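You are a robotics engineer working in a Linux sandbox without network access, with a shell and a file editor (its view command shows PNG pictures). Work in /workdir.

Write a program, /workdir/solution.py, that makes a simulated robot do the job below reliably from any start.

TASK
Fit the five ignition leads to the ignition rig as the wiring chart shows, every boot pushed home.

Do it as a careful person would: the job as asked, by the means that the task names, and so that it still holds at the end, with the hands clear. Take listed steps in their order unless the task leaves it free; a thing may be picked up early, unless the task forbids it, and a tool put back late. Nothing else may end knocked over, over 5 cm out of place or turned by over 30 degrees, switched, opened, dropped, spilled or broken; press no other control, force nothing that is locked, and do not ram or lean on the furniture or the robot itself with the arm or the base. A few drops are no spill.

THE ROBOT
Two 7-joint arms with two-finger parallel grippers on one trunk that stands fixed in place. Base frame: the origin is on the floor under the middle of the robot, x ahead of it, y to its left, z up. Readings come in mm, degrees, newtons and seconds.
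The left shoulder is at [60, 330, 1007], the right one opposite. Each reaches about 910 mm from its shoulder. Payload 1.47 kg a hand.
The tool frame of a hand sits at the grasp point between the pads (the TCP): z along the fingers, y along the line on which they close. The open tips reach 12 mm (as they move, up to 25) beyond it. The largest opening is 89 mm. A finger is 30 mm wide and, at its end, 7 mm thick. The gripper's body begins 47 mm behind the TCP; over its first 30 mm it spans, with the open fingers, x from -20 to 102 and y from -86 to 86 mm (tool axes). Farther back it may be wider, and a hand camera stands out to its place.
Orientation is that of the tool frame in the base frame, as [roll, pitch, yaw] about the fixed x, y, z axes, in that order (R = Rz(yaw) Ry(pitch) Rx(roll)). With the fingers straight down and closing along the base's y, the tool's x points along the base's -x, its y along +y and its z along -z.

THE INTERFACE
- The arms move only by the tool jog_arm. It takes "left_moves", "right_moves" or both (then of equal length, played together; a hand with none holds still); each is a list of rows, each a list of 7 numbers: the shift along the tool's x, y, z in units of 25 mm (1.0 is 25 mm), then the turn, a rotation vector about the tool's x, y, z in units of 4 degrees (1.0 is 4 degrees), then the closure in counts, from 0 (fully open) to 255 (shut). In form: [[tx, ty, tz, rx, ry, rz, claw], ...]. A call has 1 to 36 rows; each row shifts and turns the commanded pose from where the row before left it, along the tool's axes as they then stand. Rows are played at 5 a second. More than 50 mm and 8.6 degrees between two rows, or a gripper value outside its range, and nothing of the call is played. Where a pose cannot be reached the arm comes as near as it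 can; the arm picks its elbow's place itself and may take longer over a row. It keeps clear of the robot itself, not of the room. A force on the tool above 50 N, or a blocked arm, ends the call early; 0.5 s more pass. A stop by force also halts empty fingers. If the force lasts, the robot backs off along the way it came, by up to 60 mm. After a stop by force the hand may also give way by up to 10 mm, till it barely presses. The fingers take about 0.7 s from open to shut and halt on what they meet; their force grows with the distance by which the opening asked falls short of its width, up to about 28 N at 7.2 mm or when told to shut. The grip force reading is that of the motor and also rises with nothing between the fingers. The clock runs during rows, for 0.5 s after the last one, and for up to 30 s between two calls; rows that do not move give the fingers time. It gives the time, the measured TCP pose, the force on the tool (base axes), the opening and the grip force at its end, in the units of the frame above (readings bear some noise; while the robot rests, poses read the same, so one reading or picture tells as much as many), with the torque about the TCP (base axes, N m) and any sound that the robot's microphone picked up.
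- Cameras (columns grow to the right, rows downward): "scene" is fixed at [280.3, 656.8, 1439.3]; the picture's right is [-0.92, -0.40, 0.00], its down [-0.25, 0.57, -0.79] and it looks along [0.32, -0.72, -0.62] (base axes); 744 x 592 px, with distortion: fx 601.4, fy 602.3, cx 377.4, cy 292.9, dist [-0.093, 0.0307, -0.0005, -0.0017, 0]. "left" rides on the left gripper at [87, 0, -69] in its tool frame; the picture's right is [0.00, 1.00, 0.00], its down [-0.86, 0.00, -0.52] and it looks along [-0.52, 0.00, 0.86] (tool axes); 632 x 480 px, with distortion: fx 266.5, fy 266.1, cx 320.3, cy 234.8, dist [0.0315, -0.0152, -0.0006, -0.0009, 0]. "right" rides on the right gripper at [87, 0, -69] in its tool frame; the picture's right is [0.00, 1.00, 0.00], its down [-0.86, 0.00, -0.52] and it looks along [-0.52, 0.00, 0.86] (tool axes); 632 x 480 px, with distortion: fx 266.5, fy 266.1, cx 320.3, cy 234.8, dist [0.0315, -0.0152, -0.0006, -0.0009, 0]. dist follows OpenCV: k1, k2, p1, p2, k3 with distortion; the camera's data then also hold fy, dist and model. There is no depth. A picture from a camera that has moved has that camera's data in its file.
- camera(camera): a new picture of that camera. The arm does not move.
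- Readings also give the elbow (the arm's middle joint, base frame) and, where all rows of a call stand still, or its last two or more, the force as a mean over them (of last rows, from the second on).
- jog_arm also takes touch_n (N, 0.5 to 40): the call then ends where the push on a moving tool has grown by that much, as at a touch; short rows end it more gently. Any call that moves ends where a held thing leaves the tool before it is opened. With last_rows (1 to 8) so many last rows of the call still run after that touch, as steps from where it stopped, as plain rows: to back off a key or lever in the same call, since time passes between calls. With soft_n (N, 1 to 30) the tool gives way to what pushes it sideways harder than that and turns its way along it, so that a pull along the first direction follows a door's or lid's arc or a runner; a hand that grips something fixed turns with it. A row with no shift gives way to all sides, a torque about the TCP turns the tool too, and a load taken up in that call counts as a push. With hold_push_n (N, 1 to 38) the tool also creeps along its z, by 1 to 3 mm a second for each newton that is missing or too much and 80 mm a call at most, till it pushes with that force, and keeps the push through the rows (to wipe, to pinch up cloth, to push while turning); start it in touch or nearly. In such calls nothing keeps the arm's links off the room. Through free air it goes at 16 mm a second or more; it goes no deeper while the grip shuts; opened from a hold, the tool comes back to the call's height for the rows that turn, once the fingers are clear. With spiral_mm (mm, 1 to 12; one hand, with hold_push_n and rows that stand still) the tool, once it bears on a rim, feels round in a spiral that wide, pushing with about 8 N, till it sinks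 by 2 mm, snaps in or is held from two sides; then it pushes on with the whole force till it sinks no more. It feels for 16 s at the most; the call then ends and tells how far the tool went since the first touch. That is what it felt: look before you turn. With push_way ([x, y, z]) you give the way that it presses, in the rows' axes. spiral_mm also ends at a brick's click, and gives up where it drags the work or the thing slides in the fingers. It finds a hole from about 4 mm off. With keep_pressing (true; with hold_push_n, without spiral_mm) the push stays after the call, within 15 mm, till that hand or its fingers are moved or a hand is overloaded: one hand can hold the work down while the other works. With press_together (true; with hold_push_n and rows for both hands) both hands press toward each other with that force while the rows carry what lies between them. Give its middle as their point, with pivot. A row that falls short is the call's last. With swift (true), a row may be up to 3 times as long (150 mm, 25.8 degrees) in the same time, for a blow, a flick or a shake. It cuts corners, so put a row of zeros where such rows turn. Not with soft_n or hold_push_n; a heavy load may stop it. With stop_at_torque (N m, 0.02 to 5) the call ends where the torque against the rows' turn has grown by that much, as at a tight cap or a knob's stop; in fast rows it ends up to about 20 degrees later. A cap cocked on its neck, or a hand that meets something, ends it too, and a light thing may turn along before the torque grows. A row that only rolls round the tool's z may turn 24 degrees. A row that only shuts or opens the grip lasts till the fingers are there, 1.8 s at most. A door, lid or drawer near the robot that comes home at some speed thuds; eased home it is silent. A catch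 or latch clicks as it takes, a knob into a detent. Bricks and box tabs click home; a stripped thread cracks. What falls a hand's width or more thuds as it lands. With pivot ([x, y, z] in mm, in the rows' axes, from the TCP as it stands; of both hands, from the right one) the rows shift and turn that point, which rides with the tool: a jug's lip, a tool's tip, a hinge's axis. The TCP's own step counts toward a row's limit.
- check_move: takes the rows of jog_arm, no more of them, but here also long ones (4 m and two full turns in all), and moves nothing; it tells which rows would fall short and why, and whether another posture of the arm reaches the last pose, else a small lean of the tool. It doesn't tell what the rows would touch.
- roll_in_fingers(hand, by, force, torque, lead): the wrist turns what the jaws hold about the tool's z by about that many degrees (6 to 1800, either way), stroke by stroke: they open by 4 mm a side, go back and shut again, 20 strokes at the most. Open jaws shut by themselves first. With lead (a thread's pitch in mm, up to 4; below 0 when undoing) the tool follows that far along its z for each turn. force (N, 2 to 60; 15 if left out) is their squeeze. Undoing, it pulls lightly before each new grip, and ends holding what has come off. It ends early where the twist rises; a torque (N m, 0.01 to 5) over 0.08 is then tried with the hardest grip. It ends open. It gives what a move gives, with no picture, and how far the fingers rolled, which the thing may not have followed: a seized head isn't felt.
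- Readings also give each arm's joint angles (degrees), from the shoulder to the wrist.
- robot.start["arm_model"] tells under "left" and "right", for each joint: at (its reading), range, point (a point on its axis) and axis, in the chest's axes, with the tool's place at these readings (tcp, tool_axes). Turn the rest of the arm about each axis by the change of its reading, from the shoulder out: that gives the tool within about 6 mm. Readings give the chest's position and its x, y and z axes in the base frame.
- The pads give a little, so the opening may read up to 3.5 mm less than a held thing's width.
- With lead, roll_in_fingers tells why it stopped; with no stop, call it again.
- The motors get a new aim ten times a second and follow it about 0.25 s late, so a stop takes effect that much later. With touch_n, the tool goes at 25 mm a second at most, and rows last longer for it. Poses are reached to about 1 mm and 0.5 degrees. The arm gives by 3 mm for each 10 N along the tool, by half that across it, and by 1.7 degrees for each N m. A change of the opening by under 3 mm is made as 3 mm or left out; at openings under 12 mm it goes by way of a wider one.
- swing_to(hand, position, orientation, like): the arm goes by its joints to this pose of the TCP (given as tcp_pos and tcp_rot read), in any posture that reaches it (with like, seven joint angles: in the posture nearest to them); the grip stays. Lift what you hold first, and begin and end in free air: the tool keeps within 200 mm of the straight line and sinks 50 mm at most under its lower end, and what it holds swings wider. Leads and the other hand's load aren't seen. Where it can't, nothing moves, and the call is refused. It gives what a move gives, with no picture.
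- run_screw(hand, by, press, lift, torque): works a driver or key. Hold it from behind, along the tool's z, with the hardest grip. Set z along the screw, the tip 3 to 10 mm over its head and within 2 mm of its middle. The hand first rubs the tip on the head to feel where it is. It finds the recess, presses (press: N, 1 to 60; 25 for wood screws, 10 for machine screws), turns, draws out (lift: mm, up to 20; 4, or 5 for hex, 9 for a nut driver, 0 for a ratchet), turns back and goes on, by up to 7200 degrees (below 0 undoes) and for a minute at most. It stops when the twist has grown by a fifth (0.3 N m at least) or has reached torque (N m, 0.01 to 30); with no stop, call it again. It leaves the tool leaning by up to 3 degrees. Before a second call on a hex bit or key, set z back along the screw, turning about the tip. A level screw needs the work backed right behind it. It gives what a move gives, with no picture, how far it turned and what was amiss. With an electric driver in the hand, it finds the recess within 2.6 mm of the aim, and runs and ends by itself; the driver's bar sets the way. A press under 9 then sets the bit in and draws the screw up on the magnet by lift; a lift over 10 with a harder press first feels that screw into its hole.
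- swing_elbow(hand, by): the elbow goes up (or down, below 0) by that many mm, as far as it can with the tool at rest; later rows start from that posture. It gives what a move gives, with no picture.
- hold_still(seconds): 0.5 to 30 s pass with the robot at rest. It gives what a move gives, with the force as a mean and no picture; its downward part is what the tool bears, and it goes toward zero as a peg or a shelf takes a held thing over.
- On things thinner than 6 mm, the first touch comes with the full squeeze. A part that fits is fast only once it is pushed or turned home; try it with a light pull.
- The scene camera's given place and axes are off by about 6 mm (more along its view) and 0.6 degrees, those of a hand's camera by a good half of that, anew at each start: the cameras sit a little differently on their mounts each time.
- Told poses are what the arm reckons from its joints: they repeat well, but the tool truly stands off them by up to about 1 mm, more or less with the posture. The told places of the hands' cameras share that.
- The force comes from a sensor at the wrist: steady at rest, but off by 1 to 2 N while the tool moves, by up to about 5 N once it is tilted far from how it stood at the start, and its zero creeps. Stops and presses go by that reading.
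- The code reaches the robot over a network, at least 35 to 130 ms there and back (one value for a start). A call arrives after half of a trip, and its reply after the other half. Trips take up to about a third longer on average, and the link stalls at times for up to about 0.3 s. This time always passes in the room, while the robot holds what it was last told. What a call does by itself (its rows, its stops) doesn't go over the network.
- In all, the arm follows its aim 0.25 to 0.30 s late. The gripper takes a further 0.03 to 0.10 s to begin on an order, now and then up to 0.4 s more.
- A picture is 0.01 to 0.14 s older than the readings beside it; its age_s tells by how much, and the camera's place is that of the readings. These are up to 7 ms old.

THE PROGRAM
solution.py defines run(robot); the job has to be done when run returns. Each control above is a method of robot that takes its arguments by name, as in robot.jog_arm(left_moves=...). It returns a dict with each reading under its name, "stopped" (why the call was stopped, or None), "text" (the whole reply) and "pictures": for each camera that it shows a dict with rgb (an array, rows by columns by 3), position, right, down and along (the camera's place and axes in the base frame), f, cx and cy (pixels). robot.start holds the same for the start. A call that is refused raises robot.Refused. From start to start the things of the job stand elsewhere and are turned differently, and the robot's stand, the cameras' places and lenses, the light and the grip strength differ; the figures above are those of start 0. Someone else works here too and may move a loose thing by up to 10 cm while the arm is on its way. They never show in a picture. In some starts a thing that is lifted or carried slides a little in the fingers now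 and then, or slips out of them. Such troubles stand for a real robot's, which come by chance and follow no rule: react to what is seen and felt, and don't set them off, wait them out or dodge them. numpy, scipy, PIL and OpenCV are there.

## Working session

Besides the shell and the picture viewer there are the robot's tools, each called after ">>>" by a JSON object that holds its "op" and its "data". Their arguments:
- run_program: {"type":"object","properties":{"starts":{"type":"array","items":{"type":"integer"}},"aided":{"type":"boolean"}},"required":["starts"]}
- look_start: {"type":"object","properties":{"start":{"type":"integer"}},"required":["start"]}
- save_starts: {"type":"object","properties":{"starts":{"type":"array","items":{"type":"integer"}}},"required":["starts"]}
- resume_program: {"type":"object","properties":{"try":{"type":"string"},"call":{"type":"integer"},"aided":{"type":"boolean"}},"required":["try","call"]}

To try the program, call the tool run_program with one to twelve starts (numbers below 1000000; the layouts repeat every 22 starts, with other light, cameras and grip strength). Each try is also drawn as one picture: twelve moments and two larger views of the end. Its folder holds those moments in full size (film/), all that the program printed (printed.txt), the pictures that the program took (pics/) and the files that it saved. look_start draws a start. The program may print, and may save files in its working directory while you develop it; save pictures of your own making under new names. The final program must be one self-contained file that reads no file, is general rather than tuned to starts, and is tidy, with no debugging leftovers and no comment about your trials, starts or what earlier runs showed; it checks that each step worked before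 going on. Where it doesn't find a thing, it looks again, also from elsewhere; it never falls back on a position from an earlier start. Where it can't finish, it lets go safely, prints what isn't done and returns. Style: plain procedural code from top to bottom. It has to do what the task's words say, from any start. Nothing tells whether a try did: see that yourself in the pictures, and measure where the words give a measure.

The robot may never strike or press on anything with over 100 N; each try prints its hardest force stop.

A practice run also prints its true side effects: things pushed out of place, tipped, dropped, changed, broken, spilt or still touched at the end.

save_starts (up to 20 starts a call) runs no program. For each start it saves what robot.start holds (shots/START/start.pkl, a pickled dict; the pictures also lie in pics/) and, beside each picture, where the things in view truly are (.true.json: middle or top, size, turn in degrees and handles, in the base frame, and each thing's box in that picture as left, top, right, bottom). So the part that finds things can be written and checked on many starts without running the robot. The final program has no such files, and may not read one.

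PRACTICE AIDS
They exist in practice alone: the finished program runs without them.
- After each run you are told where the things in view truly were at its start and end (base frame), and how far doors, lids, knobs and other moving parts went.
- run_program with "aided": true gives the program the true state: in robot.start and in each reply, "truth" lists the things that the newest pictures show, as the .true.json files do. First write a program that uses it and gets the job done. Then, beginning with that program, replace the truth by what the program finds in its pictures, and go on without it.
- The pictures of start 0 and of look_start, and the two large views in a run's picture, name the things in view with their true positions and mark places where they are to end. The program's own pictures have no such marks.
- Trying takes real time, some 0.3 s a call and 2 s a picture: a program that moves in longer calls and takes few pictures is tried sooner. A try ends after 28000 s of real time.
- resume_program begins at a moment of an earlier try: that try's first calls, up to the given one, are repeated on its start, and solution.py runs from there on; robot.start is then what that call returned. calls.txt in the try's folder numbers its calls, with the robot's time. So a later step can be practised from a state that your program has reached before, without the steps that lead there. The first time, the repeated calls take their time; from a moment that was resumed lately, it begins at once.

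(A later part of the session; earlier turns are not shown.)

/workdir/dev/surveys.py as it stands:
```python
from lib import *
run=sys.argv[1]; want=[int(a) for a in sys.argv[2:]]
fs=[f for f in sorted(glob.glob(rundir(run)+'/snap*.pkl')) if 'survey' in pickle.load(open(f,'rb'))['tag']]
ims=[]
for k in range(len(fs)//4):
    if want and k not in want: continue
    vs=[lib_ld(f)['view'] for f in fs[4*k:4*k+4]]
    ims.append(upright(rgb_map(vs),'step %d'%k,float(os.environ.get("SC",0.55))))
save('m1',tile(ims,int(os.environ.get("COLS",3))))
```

View /workdir/v/m1.png

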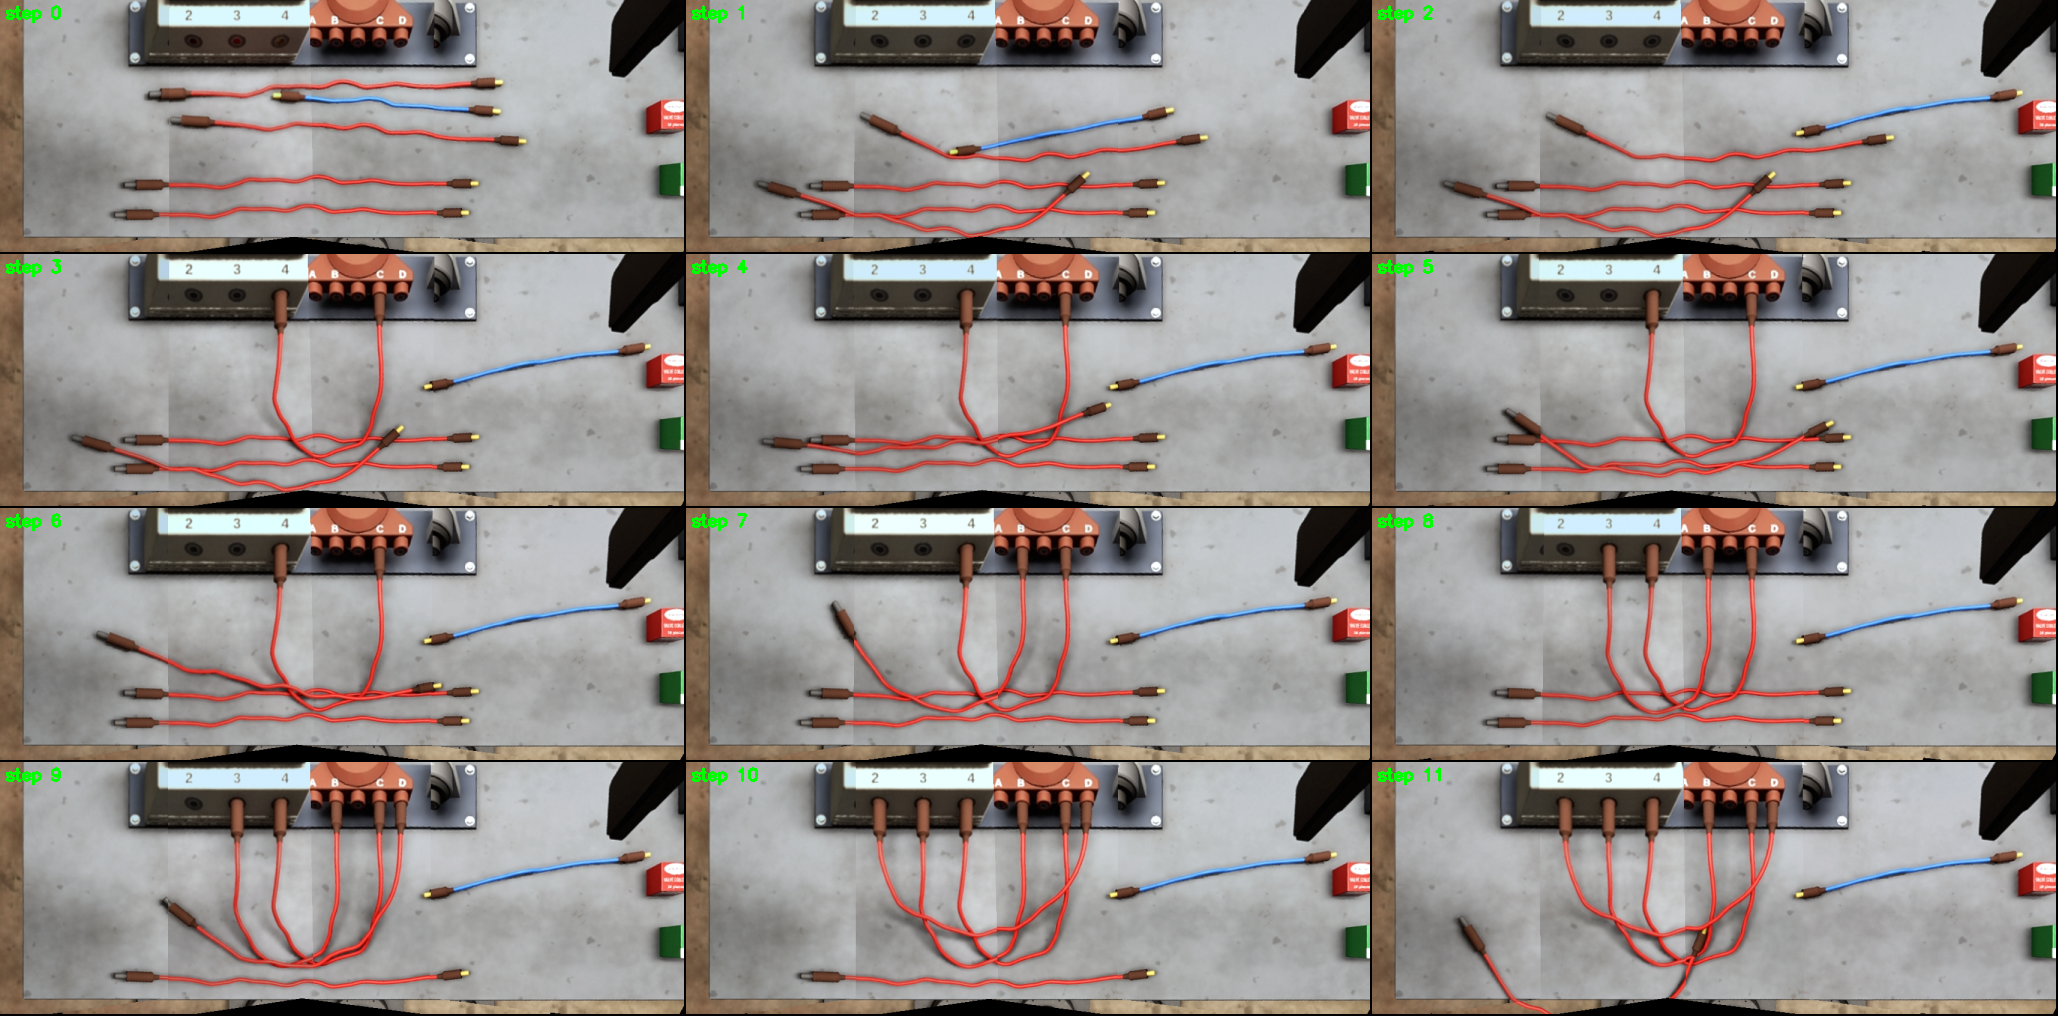

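```bash
cd /workdir/dev;  SC=0.6 COLS=3 python surveys.py 025_start91 0 1 2 3 5 8 9 10 11 12 13 14 15; cp ../v/m1.png ../v/m2.png; SC=0.6 COLS=3 python surveys.py 025_start90 1 2 3 4 7 8 10 11 13 14 15 16 17 18 19 22 23 24
```

```text
(no output)
```

View /workdir/v/m2.png

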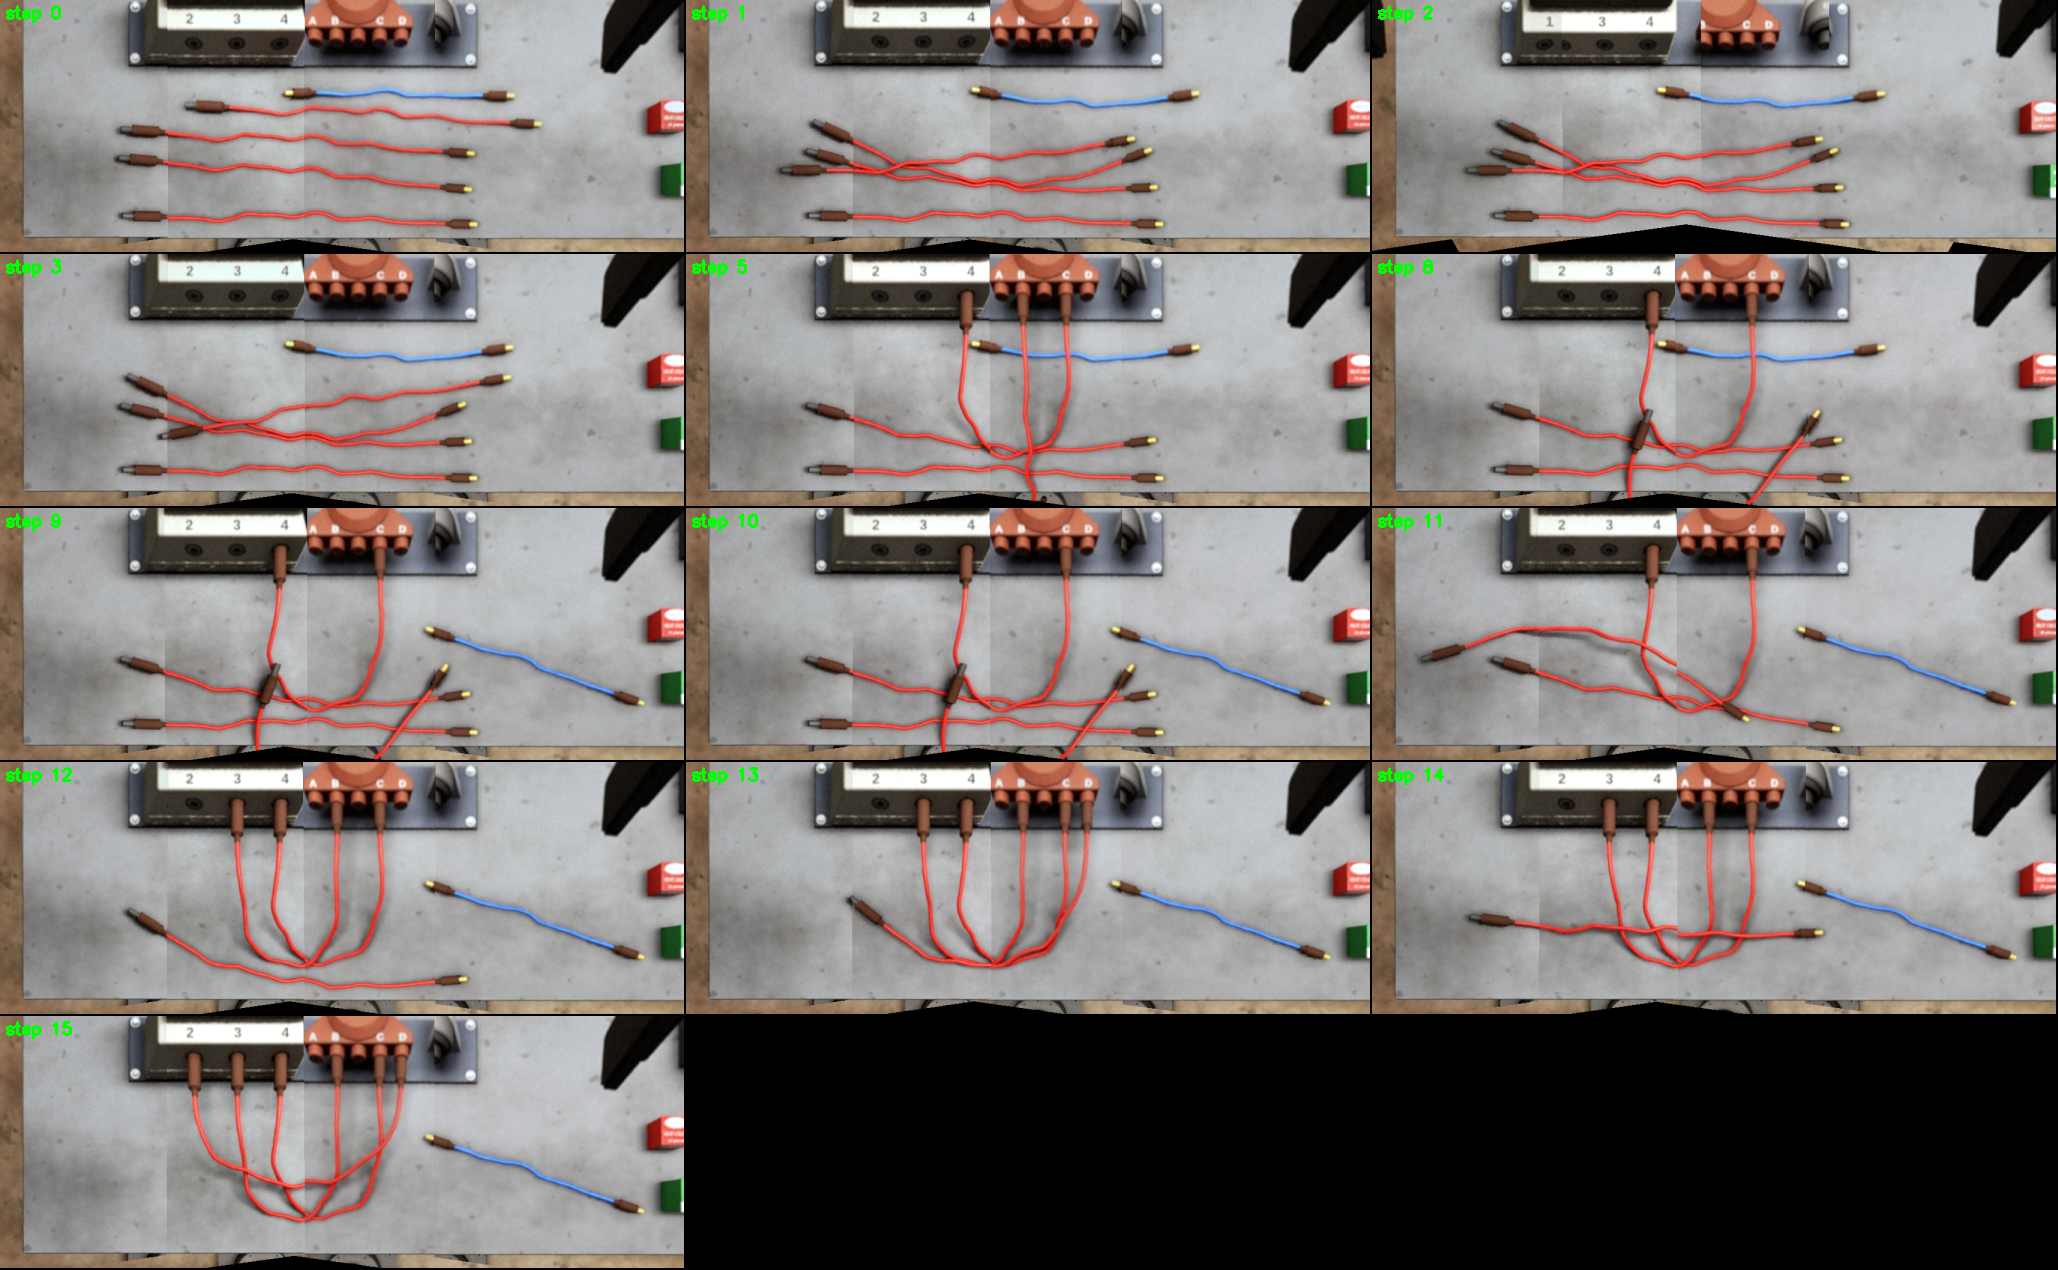

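View /workdir/v/m1.png

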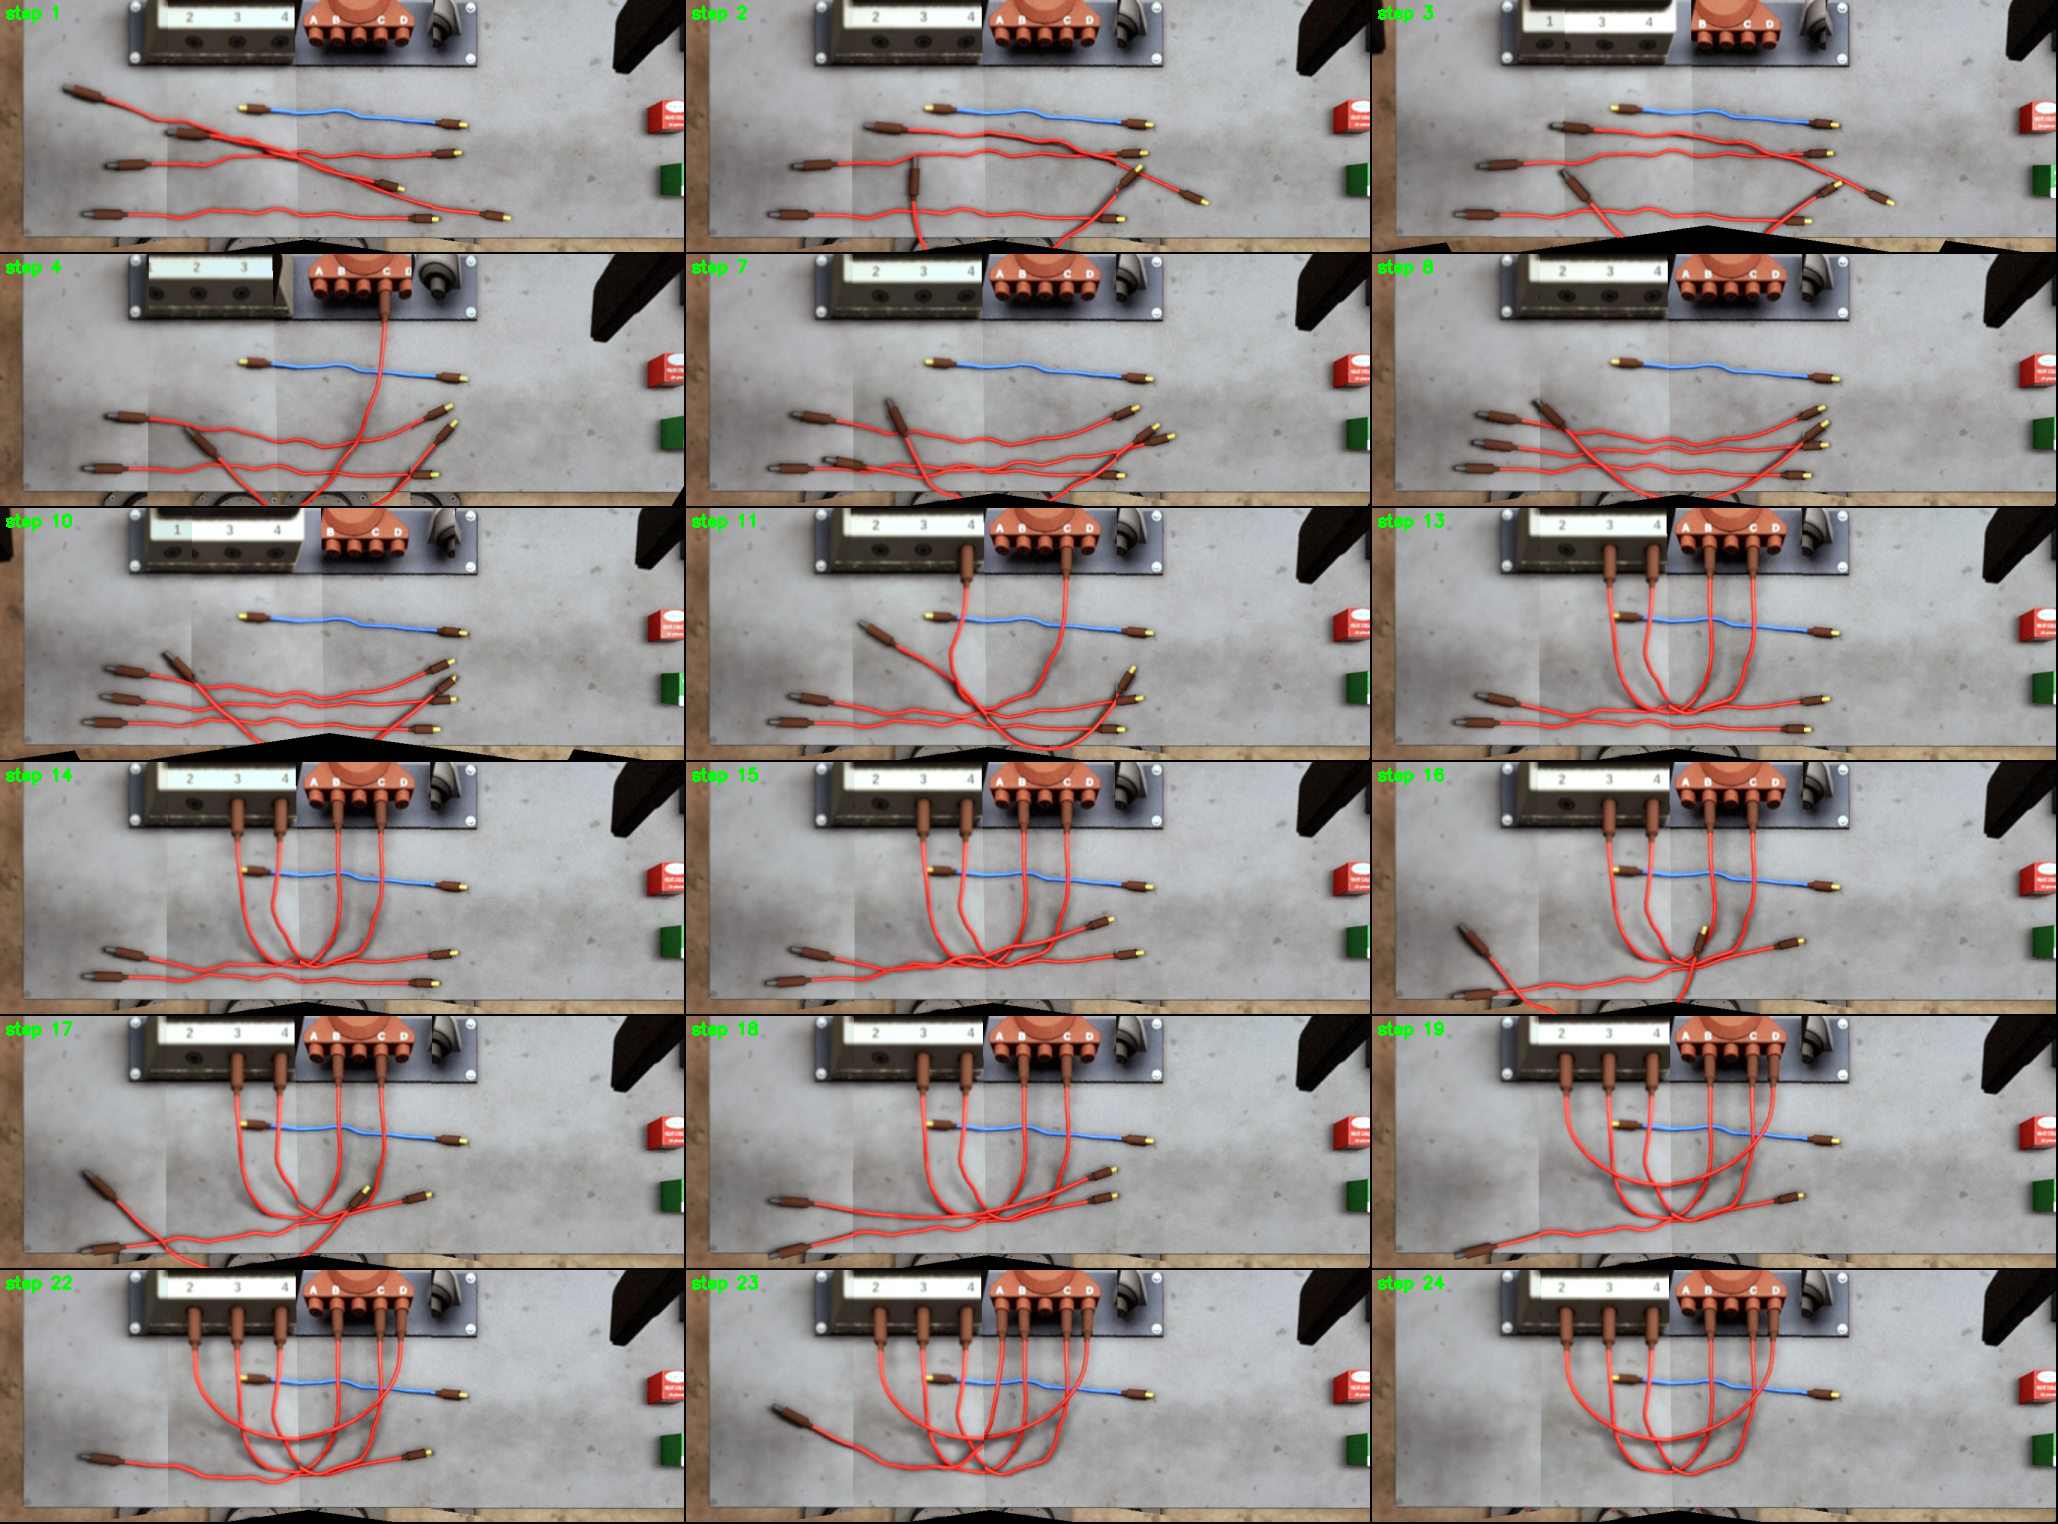

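```bash
cd /workdir && ls && wc -l src/* && cat build.sh && cat src/a_head.py
```

```text
__pycache__
build.sh
dev
old
pics
runs
shots
solution.py
src
src_v1
src_v2
src_v2b
src_v3
src_v4
start0
v
   70 src/a_head.py
  125 src/b_geom.py
   90 src/c_rig.py
   36 src/d_chart.py
  223 src/e_leads.py
  114 src/f_move.py
   66 src/g_setup.py
  217 src/h_plan.py
  317 src/i_hands.py
  208 src/j_run.py
   71 src/z_dev.py
 1537 total
#!/bin/bash
cd /workdir
if [ "$1" = final ]; then
  cat src/[a-y]_*.py | grep -v '#DEV' | sed 's/  #FINAL//' > solution.py
else
  cat src/[a-y]_*.py src/z_dev.py $2 | grep -v '#FINAL' > solution.py
fi
python -m py_compile solution.py && wc -l solution.py
"""Fit the five ignition leads to the ignition rig as its wiring chart shows.

Lengths are in mm and angles in degrees. A pose is a pair (place, axes). Unless said otherwise, all is in the
rig's frame: its origin is the mouth of the distributor's middle tower, x points into the rig, y left and z up.
"""
import contextlib
import itertools
from collections import Counter
from types import SimpleNamespace

import cv2
import numpy as np
from scipy.optimize import least_squares, linear_sum_assignment, minimize
from scipy.spatial.transform import Rotation

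AHEAD, LEFT, UP = np.eye(3)

# The robot.
HANDS = ("left", "right")
SIDE = {"left": 1.0, "right": -1.0}
OTHER = {"left": "right", "right": "left"}
CAMERA_MOUNT = np.array([87.0, 0.0, -69.0])
CAMERA_AXIS = np.array([-0.518, 0.0, 0.855])
FULL_OPENING = 88.8
FINGER_LENGTH, FINGER_THICKNESS, RIB_START = 25.0, 7.0, 11.0
SHOULDER = np.array([60.0, 330.0, 1007.0])
EASY_JOINTS = [0.0, 15.0, 0.0, 100.0, 0.0, 80.0, -165.0]
WRIST_BEHIND, WRIST_OFFSET, WRIST_REACH = 247.0, 76.0, 649.0

# The rig: where the sockets lie along its front, and how far the bench is below them.
SOCKETS = {"1": 325.0, "2": 265.0, "3": 205.0, "4": 145.0, "A": 60.0, "B": 30.0,
           "middle": 0.0, "C": -30.0, "D": -60.0, "coil": -140.0}
RED_SOCKETS = set("1234ABCD")
CAP_CENTRE = np.array([54.0, 0.0, 20.0])
BENCH = -59.2
CHART_CENTRE, CHART_LEAN = np.array([260.0, 100.0, 75.0]), 22.0
RIG_BOXES = [([0, -180, -60], [140, 385, -52]), ([0, 115, -60], [140, 355, 26]), ([20, 115, -60], [140, 355, 54]),
             ([0, -72, -60], [140, 72, 28]), ([0, -170, -60], [140, -110, 31])]
FIRST_GUESS = np.array([640.0, -65.0, 798.0])
CARRY_HEIGHT = 45.0
FRONT_EDGE = -290.0
AIMS = [(0.0, 0.0), (0.0, 1.8), (0.0, -1.8), (1.6, 0.9), (-1.6, 0.9), (1.6, -0.9), (-1.6, -0.9), (0.0, 3.8), (0.0, -3.8)]

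# The leads: the radii of a boot and its terminal, how much too high it is best aimed, and where its parts lie along it.
LONG = SimpleNamespace(radius=9.0, terminal=4.8, sag=0.8, tip=33.0, front=13.5, rear=-29.0, tail=-41.5, grip=-11.0)
SHORT = SimpleNamespace(radius=8.0, terminal=3.4, sag=0.0, tip=22.5, front=10.0, rear=-19.0, tail=-31.0, grip=-10.0)
CABLE = SimpleNamespace(radius=3.5, grip=0.0)
CABLE_LENGTH = {"red": 470.0, "blue": 279.0}
SPAN = {"red": 538.0, "blue": 337.0}

# Colours, against the bench's grey: hue, its tolerance and the least saturation.
COLOURS = {"brown": (35.0, 17.0, 0.28), "brass": (85.0, 27.0, 0.3), "red": (3.0, 15.0, 0.5), "blue": (222.0, 25.0, 0.35)}
BROWN, BRASS, RED, BLUE = range(4)
CHANNEL, SHINE, GLOSS = {"red": RED, "blue": BLUE}, {"red": 4, "blue": 6}, {"red": 5, "blue": 7}

# The map of the bench has cells of 1 mm.
MAP_X, MAP_Y = np.arange(-310.0, 110.0), np.arange(-540.0, 600.0)
MAP_HEIGHT = BENCH + 7.0
PATH_STEP = 4.0

# When to give up: after so many steps in all, or so many setbacks in a row.
MOST_STEPS, MOST_SETBACKS = 50, 12


class Setback(Exception):
    """A step did not work, but another try may."""


class Stuck(Exception):
    """The job cannot be carried on."""
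```

```bash
cd /workdir && cat src/i_hands.py
```

```text
# ---------------------------------------------------------------- taking and laying down

def sight_boot(job, view, expected):
    """The expected boot as this view shows it, and the heights of things round it."""
    shares = bench_map([view])
    boots = find_boots(shares)
    for boot in boots:
        if (boot.kind == expected.kind and length(boot.centre - expected.centre) < 16.0
                and abs(wrap(boot.heading - expected.heading)) < 30.0):
            return boot, height_map(job, shares, boots)
    raise Setback("a boot is no longer where it was seen")


def hover(job, grasp):
    """Look at a part from just above its grasp. An arm that gets there twisted starts afresh from its resting pose."""
    place, axes = grasp.pose
    move(job, {grasp.hand: (place - 60.0 * axes[:, 2], axes)}, rest=1)
    if abs(job.reading[grasp.hand + "_joint angles"][2]) > 85.0:
        withdraw(job, grasp.hand)
        move(job, {grasp.hand: (place - 60.0 * axes[:, 2], axes)}, rest=1)
    return look(job, grasp.hand)


def aim_at_boot(job, grasp, socket):
    """Look closely at a boot from two sides and choose the grasp anew."""
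    hand, boot, heading = grasp.hand, grasp.part, grasp.part.heading + grasp.turn
    for roll in np.array([-26.0, -20.0, 26.0]) * np.copysign(1.0, direction(heading + 90.0)[0]):
        pose = pose_looking_at(boot.centre, tool_axes(heading, -8.0, roll), 250.0)
        if reach_to_spare(job, hand, pose) > 20.0 and clearance(pose, FULL_OPENING, job.seated) > 15.0:
            break
    try_move(job, {hand: pose}, rest=1)
    side_view = look(job, hand)
    boot, _ = sight_boot(job, side_view, boot)
    near_view = hover(job, grasp)
    boot, heights = sight_boot(job, near_view, boot)
    boot, quality = refine_boot([side_view, near_view], boot)
    log_truth(job, 'quality %.2f' % quality, boot)  #DEV
    if boot.centre[2] < BENCH + boot.kind.radius + 2.0:
        boot.centre[2], boot.pitch = BENCH + boot.kind.radius, 0.0
    return best_grasp(job, hand, boot, heights, socket) if quality > 0.45 else None


def aim_at_cable(job, grasp):
    """Look closely at a piece of cable and choose the grasp anew."""
    piece, shares = grasp.part, bench_map([hover(job, grasp)])
    places = piece.centre + np.arange(-8.0, 9.0)[:, None] * direction(piece.heading + 90.0)
    headings, own = piece.heading + np.arange(-24.0, 25.0, 4.0), blurred(shares[..., CHANNEL[piece.colour]], 2.0)
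    seen = np.array([patch_mean(own, places, heading, np.arange(-16.0, 17.0, 2.0), [0.0]) for heading in headings])
    heading, place = np.unravel_index(seen.argmax(), seen.shape)
    piece = piece_of_cable(piece.colour, places[place], headings[heading])
    return best_grasp(job, grasp.hand, piece, height_map(job, shares, [])) if seen.max() > 0.6 else None


def close_on(job, grasp):
    """Come down on a part along the fingers and grip it."""
    hand, (place, axes), radius = grasp.hand, grasp.pose, grasp.part.kind.radius
    log('   GRASP', hand, radius, 'along', grasp.along, 'turn', grasp.turn, 'lean', grasp.lean, 'roll', grasp.roll, 'depth', round(grasp.depth, 1))  #DEV
    job.opening[hand] = grasp.opening
    move(job, {hand: (place - 28.0 * axes[:, 2], axes)}, step=20.0, rest=1)
    if not try_move(job, {hand: grasp.pose}, step=3.0, touch_n=3.0):
        if (place - pose_of(job, hand)[0]) @ axes[:, 2] > max(2.5, grasp.depth - 2.0):
            raise Setback("a finger came down on something")
        nudge(job, hand, -0.8 * axes[:, 2])
    set_opening(job, hand, 0.0)
    if not radius < job.reading[hand + "_width"] < 2 * radius + 1.5:
        set_opening(job, hand, grasp.opening)
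        raise Setback("the fingers missed the lead")
    place, axes = pose_of(job, hand)
    grasp.offset = (grasp.part.centre - place) @ axes * [1.0, 0.0, 1.0] - [0.0, 0.0, 1.0]
    grasp.first_point, grasp.first_lean = in_hand(grasp, grasp.along), grasp.lean
    job.held[hand] = grasp


def pick(job, grasp, socket=None):
    """Take a loose boot or a piece of cable off the bench. The place counts as a failure until that has worked."""
    job.failures.append(grasp.part.centre)
    grasp = aim_at_cable(job, grasp) if grasp.part.kind == CABLE else aim_at_boot(job, grasp, socket)
    if grasp is None:
        raise Setback("the lead does not lie free")
    close_on(job, grasp)
    job.failures.pop()


def held_point(job, hand, along=0.0):
    """Where the point lies that is so far ahead of the held part's centre."""
    place, axes = pose_of(job, hand)
    return place + axes @ in_hand(job.held[hand], along)


def lifted(job, hand, height=CARRY_HEIGHT):
    return shifted(pose_of(job, hand), (height - held_point(job, hand)[2]) * UP)


def release(job, hand):
    """Let go, opening no wider than the neighbouring sockets allow."""
    set_opening(job, hand, 2 * job.held.pop(hand).part.kind.radius + 3.5)


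def lay_down(job, hand):
    """Lower the held part until it or the fingers touch, and let go."""
    try_move(job, {hand: lifted(job, hand, BENCH + job.held[hand].part.kind.radius + 1.0)}, step=5.0, touch_n=3.0)
    release(job, hand)


def carry_to(job, hand, place, heading, height):
    """Drag the held part at this height to a place on the bench, turning the short way round, and lay it down there."""
    grasp, side, now = job.held[hand], SIDE[hand], tool_angles(hand, pose_of(job, hand)[1])[0]
    heading = side * np.clip(side * (now + wrap(heading + grasp.turn - now)), -15.0, 300.0) - grasp.turn
    low = pose_holding(grasp, np.r_[place[:2], BENCH + 28.0], heading)
    try_move(job, {hand: lifted(job, hand, height)}, step=5.0, touch_n=8.0)
    if try_move(job, {hand: shifted(low, (height - BENCH - 28.0) * (UP - 0.35 * direction(heading)))}, step=5.0, touch_n=8.0):
        try_move(job, {hand: low}, step=5.0, touch_n=5.0)
    lay_down(job, hand)


def shift_lead(job, shift):
    log('   SHIFT', round(shift.cost, 1), shift.grasp.hand, shift.grasp.part.colour, shift.grasp.part.kind.radius, shift.grasp.part.centre, '->', shift.place, round(shift.heading), round(shift.height))  #DEV
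    job.shifts += 1
    pick(job, shift.grasp)
    carry_to(job, shift.grasp.hand, shift.place, shift.heading, shift.height)


def lay_out(job, hand):
    """Lift a lead by the held boot until it hangs free, and lay it down afresh along the open bench."""
    grasp = job.held[hand]
    colour, span = grasp.part.colour, SPAN[grasp.part.colour]
    outward = 1.0 if colour == "blue" and grasp.turn else SIDE[hand]
    end = (140.0 if colour == "red" else -300.0) + outward * span / 2
    start = np.clip(end - outward * (span - 170.0), *((60.0, 500.0) if hand == "left" else (-500.0, 165.0)))
    log('   LAYOUT', hand, colour, grasp.turn, held_point(job, hand), start, end)  #DEV
    withdraw(job, OTHER[hand])
    try_move(job, {hand: lifted(job, hand)}, step=5.0, touch_n=8.0)
    for y, z in ((0.7 * end + 0.3 * start, BENCH + span - 10.0), (start, BENCH + span - 60.0), (end, CARRY_HEIGHT)):
        if not try_move(job, {hand: pose_holding(grasp, np.array([-175.0, y, z]), 90.0 * outward)}, step=5.0, touch_n=8.0):
            break
    carry_to(job, hand, np.array([-175.0, end]), 90.0 * outward, CARRY_HEIGHT)


def hoist(job, grasp):
    log('   HOIST', grasp.hand, grasp.part.centre)  #DEV
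    job.shifts += 1
    pick(job, grasp)
    lay_out(job, grasp.hand)


def fetch(job, grasp, anchor):
    """Swing a cable that hangs from the anchor socket over the bench's edge back on to the bench, nearly taut so that it stays."""
    hand, tail = grasp.hand, mouth(anchor) - 45.0 * AHEAD
    log('   FETCH', grasp.part.centre, grasp.part.heading)  #DEV
    pick(job, grasp)
    place = tail + min(length((grasp.part.centre - tail)[:2]) + 7.0, 250.0) * direction(133.0 * SIDE[hand])
    carry_to(job, hand, place, 97.0 * SIDE[hand], BENCH + 115.0)


def draw_back(job, hand):
    """Draw the held boot straight back until its tip is clear of the sockets."""
    for _ in range(3):
        inside = held_point(job, hand, job.held[hand].part.kind.tip)[0] + 11.0
        if inside > 3.0:
            nudge(job, hand, -min(inside, 40.0) * AHEAD, step=1.5)


def put_away(job, hand):
    """Let go of the lead safely: where it is, if that is just over the bench, or else out in the open."""
    grasp = job.held[hand]
    if held_point(job, hand)[2] < BENCH + 35.0 or grasp.part.kind == CABLE:
        return lay_down(job, hand)
    draw_back(job, hand)
    anchors = job.seated & set(job.sockets.values()) - {grasp.socket}
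    if anchors or len(job.held) == 2:
        return carry_to(job, hand, *spot_aside(job, grasp, anchors), CARRY_HEIGHT)
    lay_out(job, hand)


# ---------------------------------------------------------------- plugging in

def push_home(job, hand, socket):
    """Push the held boot on, giving way sideways, until it snaps in or is stuck. Gives how far it lacks of home."""
    kind, unloaded, snaps = job.held[hand].part.kind, force_on(job, hand), job.snaps
    axes, full = pose_of(job, hand)[1], kind.tip - kind.front
    nudge(job, hand, (5.0 - min(held_point(job, hand, kind.tip)[0], 5.0)) * AHEAD, step=1.5, touch_n=5.0)
    aim, trend, depths = pose_of(job, hand)[0], np.zeros(3), []
    for _ in range(30):
        force = force_on(job, hand) - unloaded
        depths.append(held_point(job, hand, kind.tip)[0])
        log('      push', round(depths[-1], 1), force)  #DEV
        on_rim = depths[-1] < 5.0 and depths[-1] - depths[-3:][0] < 0.6
        if job.snaps > snaps or -force[0] > (14.0 if on_rim else 42.0) or depths[-1] > full + 4.0:
            break
        give = force * [0.0, 0.15, 0.28]
        trend += 0.4 * give
        step = give + trend + (2.0 if -force[0] < 33.0 else 1.3) * AHEAD
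        aim = aim + step
        if not try_move(job, {hand: (pose_of(job, hand)[0] + step, axes)}):
            aim = pose_of(job, hand)[0]
            break
    nudge(job, hand, pose_of(job, hand)[0] - aim)
    log('      unloaded', force_on(job, hand) - unloaded)  #DEV
    if job.snaps > snaps:
        job.snapped.add(socket)
    return full - depths[-1]


def line_up(job, hand, socket):
    """Hold the boot level before its socket, going by how the camera sees it in the hand. Gives that pose."""
    grasp, kind = job.held[hand], kind_for(socket)

    def pose_before():
        home = home_pose(job, grasp, socket, least_reach=2.0)
        if home is None:
            raise Setback(f"socket {socket} is out of reach with this grip")
        return shifted(home, (kind.front - kind.tip - 11.0) * AHEAD + kind.sag * UP)

    if held_point(job, hand)[2] > 20.0:
        move(job, {hand: shifted(pose_before(), CARRY_HEIGHT * UP)}, step=25.0)
    for _ in range(3):
        move(job, {hand: pose_before()}, step=5.0, rest=1, touch_n=6.0)
        lean = grasp.lean
        correct_grasp(look(job, hand), pose_of(job, hand), grasp)
        log_held(job, hand, 'before')  #DEV
        if abs(grasp.lean - lean) < 3.0:
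            break
    return pose_before()


def insert(job, hand, socket):
    """Push the held boot into its socket until it snaps home. If it meets the rim, aim a little off and try again."""
    job.held[hand].socket = socket
    for attempt, (left, up) in enumerate(AIMS):
        move(job, {hand: shifted(line_up(job, hand, socket), np.array([6.0, left, up]))}, step=3.0, rest=1, touch_n=15.0)
        job.seated.add(socket)
        lacking = push_home(job, hand, socket)
        if socket in job.snapped or (attempt >= 2 and lacking < 3.0):
            log('   INSERT', socket, left, up, pose_of(job, hand)[0] - (home_pose(job, job.held[hand], socket) or [0])[0], force_on(job, hand))  #DEV
            release(job, hand)
            withdraw(job, hand)
            job.shifts = job.pushes[socket] = 0
            return
        log('   MISSED', socket, left, up)  #DEV
        draw_back(job, hand)
    raise Setback(f"the boot did not go into socket {socket}")


def take_seated(job, hand, socket, colour, out=0.0):
    """Grip the boot that sits in a socket, standing out by so much."""
    kind = kind_for(socket)
    boot = SimpleNamespace(kind=kind, colour=colour, centre=mouth(socket) - (kind.front + out) * AHEAD, heading=0.0, pitch=0.0)
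    for lean in (0.0, 10.0, 20.0):
        grasp = grasp_on(hand, boot, kind.grip - 1.0, lean, 0.0, job.heights * 0.0)
        home = home_pose(job, grasp, socket)
        if home:
            grasp.pose, grasp.opening = shifted(home, UP - out * AHEAD), grasp.opening - 3.0
            job.opening[hand], grasp.socket = grasp.opening, socket
            move(job, {hand: shifted(grasp.pose, -70.0 * home[1][:, 2])})
            close_on(job, grasp)
            return
    raise Setback(f"the boot in socket {socket} is out of reach")


def unplug(job, hand, socket, colour):
    """Pull out the one seated boot of a lead, and lay the whole lead out in the open."""
    take_seated(job, hand, socket, colour)
    job.snapped.discard(socket)
    draw_back(job, hand)
    lay_out(job, hand)


def goes_taut(job, sockets):
    """Draw the two ends of a red lead apart, held or seated: only the ends of one and the same lead stop that."""
    def tail(hand):
        kind = kind_for(sockets[hand])
        return held_point(job, hand, kind.tail) if hand in job.held else mouth(sockets[hand]) + (kind.tail - kind.front) * AHEAD

    hand, other = HANDS if "left" in job.held else HANDS[::-1]
    if other not in job.held:
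        move(job, {hand: lifted(job, hand)}, step=5.0, touch_n=8.0)
        heading = 102.0 * SIDE[hand]
        spot = tail(other) + (CABLE_LENGTH["red"] - 25.0) * direction(heading) + CARRY_HEIGHT * UP
        try_move(job, {hand: pose_holding(job.held[hand], spot, heading)}, step=5.0, touch_n=5.0)
    apart = tail(hand) - tail(other)
    nudge(job, hand, (CABLE_LENGTH["red"] + 12.0 - length(apart)) * unit(apart), step=1.5 if length(apart) > 440.0 else 4.0, touch_n=4.0)
    log('   TAUT', round(length(apart), 1), round(length(tail(hand) - tail(other)), 1), bool(job.reading["stopped"]))  #DEV
    return bool(job.reading["stopped"])


def fit_red(job, sockets, grasps):
    """Take the loose ends of a red lead, make sure that they belong together, and plug them in."""
    for hand, grasp in grasps.items():
        pick(job, grasp, sockets[hand])
    move(job, {hand: shifted(pose_of(job, hand), 20.0 * UP - 2.0 * SIDE[hand] * LEFT) for hand in grasps}, step=10.0)
    if not goes_taut(job, sockets):
        for hand in grasps:
            nudge(job, hand, min(450.0 - held_point(job, hand)[1], 0.0) * LEFT, step=5.0, touch_n=8.0)
            job.failures.append(held_point(job, hand))
            job.strangers.append(held_point(job, hand))
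            lay_down(job, hand)
        raise Setback("two boots turned out not to belong to one lead")
    move(job, {hand: shifted(lifted(job, hand), -30.0 * SIDE[hand] * LEFT) for hand in grasps}, step=20.0)
    if len(grasps) == 2:
        near = mouth(sockets["right"]) + CARRY_HEIGHT * UP
        move(job, {"right": pose_holding(job.held["right"], near - 70.0 * AHEAD, 0.0),
                   "left": pose_holding(job.held["left"], near + [-125.0, 340.0, 0.0], 45.0)}, step=25.0)
    for hand in sorted(grasps, reverse=True):
        insert(job, hand, sockets[hand])


def fit_blue(job, socket, grasp, lead):
    """Take one end of the blue lead and plug it in. A loose far end is first drawn along, lest it be swept outward."""
    hand, before = grasp.hand, mouth(socket) + [-75.0, -25.0, CARRY_HEIGHT]
    pick(job, grasp, socket)
    move(job, {hand: lifted(job, hand)}, step=5.0, touch_n=8.0)
    if len(lead.ends) == 2 and job.held[hand].turn:
        move(job, {hand: pose_holding(job.held[hand], before, heading_of(before - lead.path[-1]))}, step=5.0, touch_n=8.0)
    move(job, {hand: pose_holding(job.held[hand], before, 0.0)}, step=5.0, touch_n=8.0)
    insert(job, hand, socket)
```

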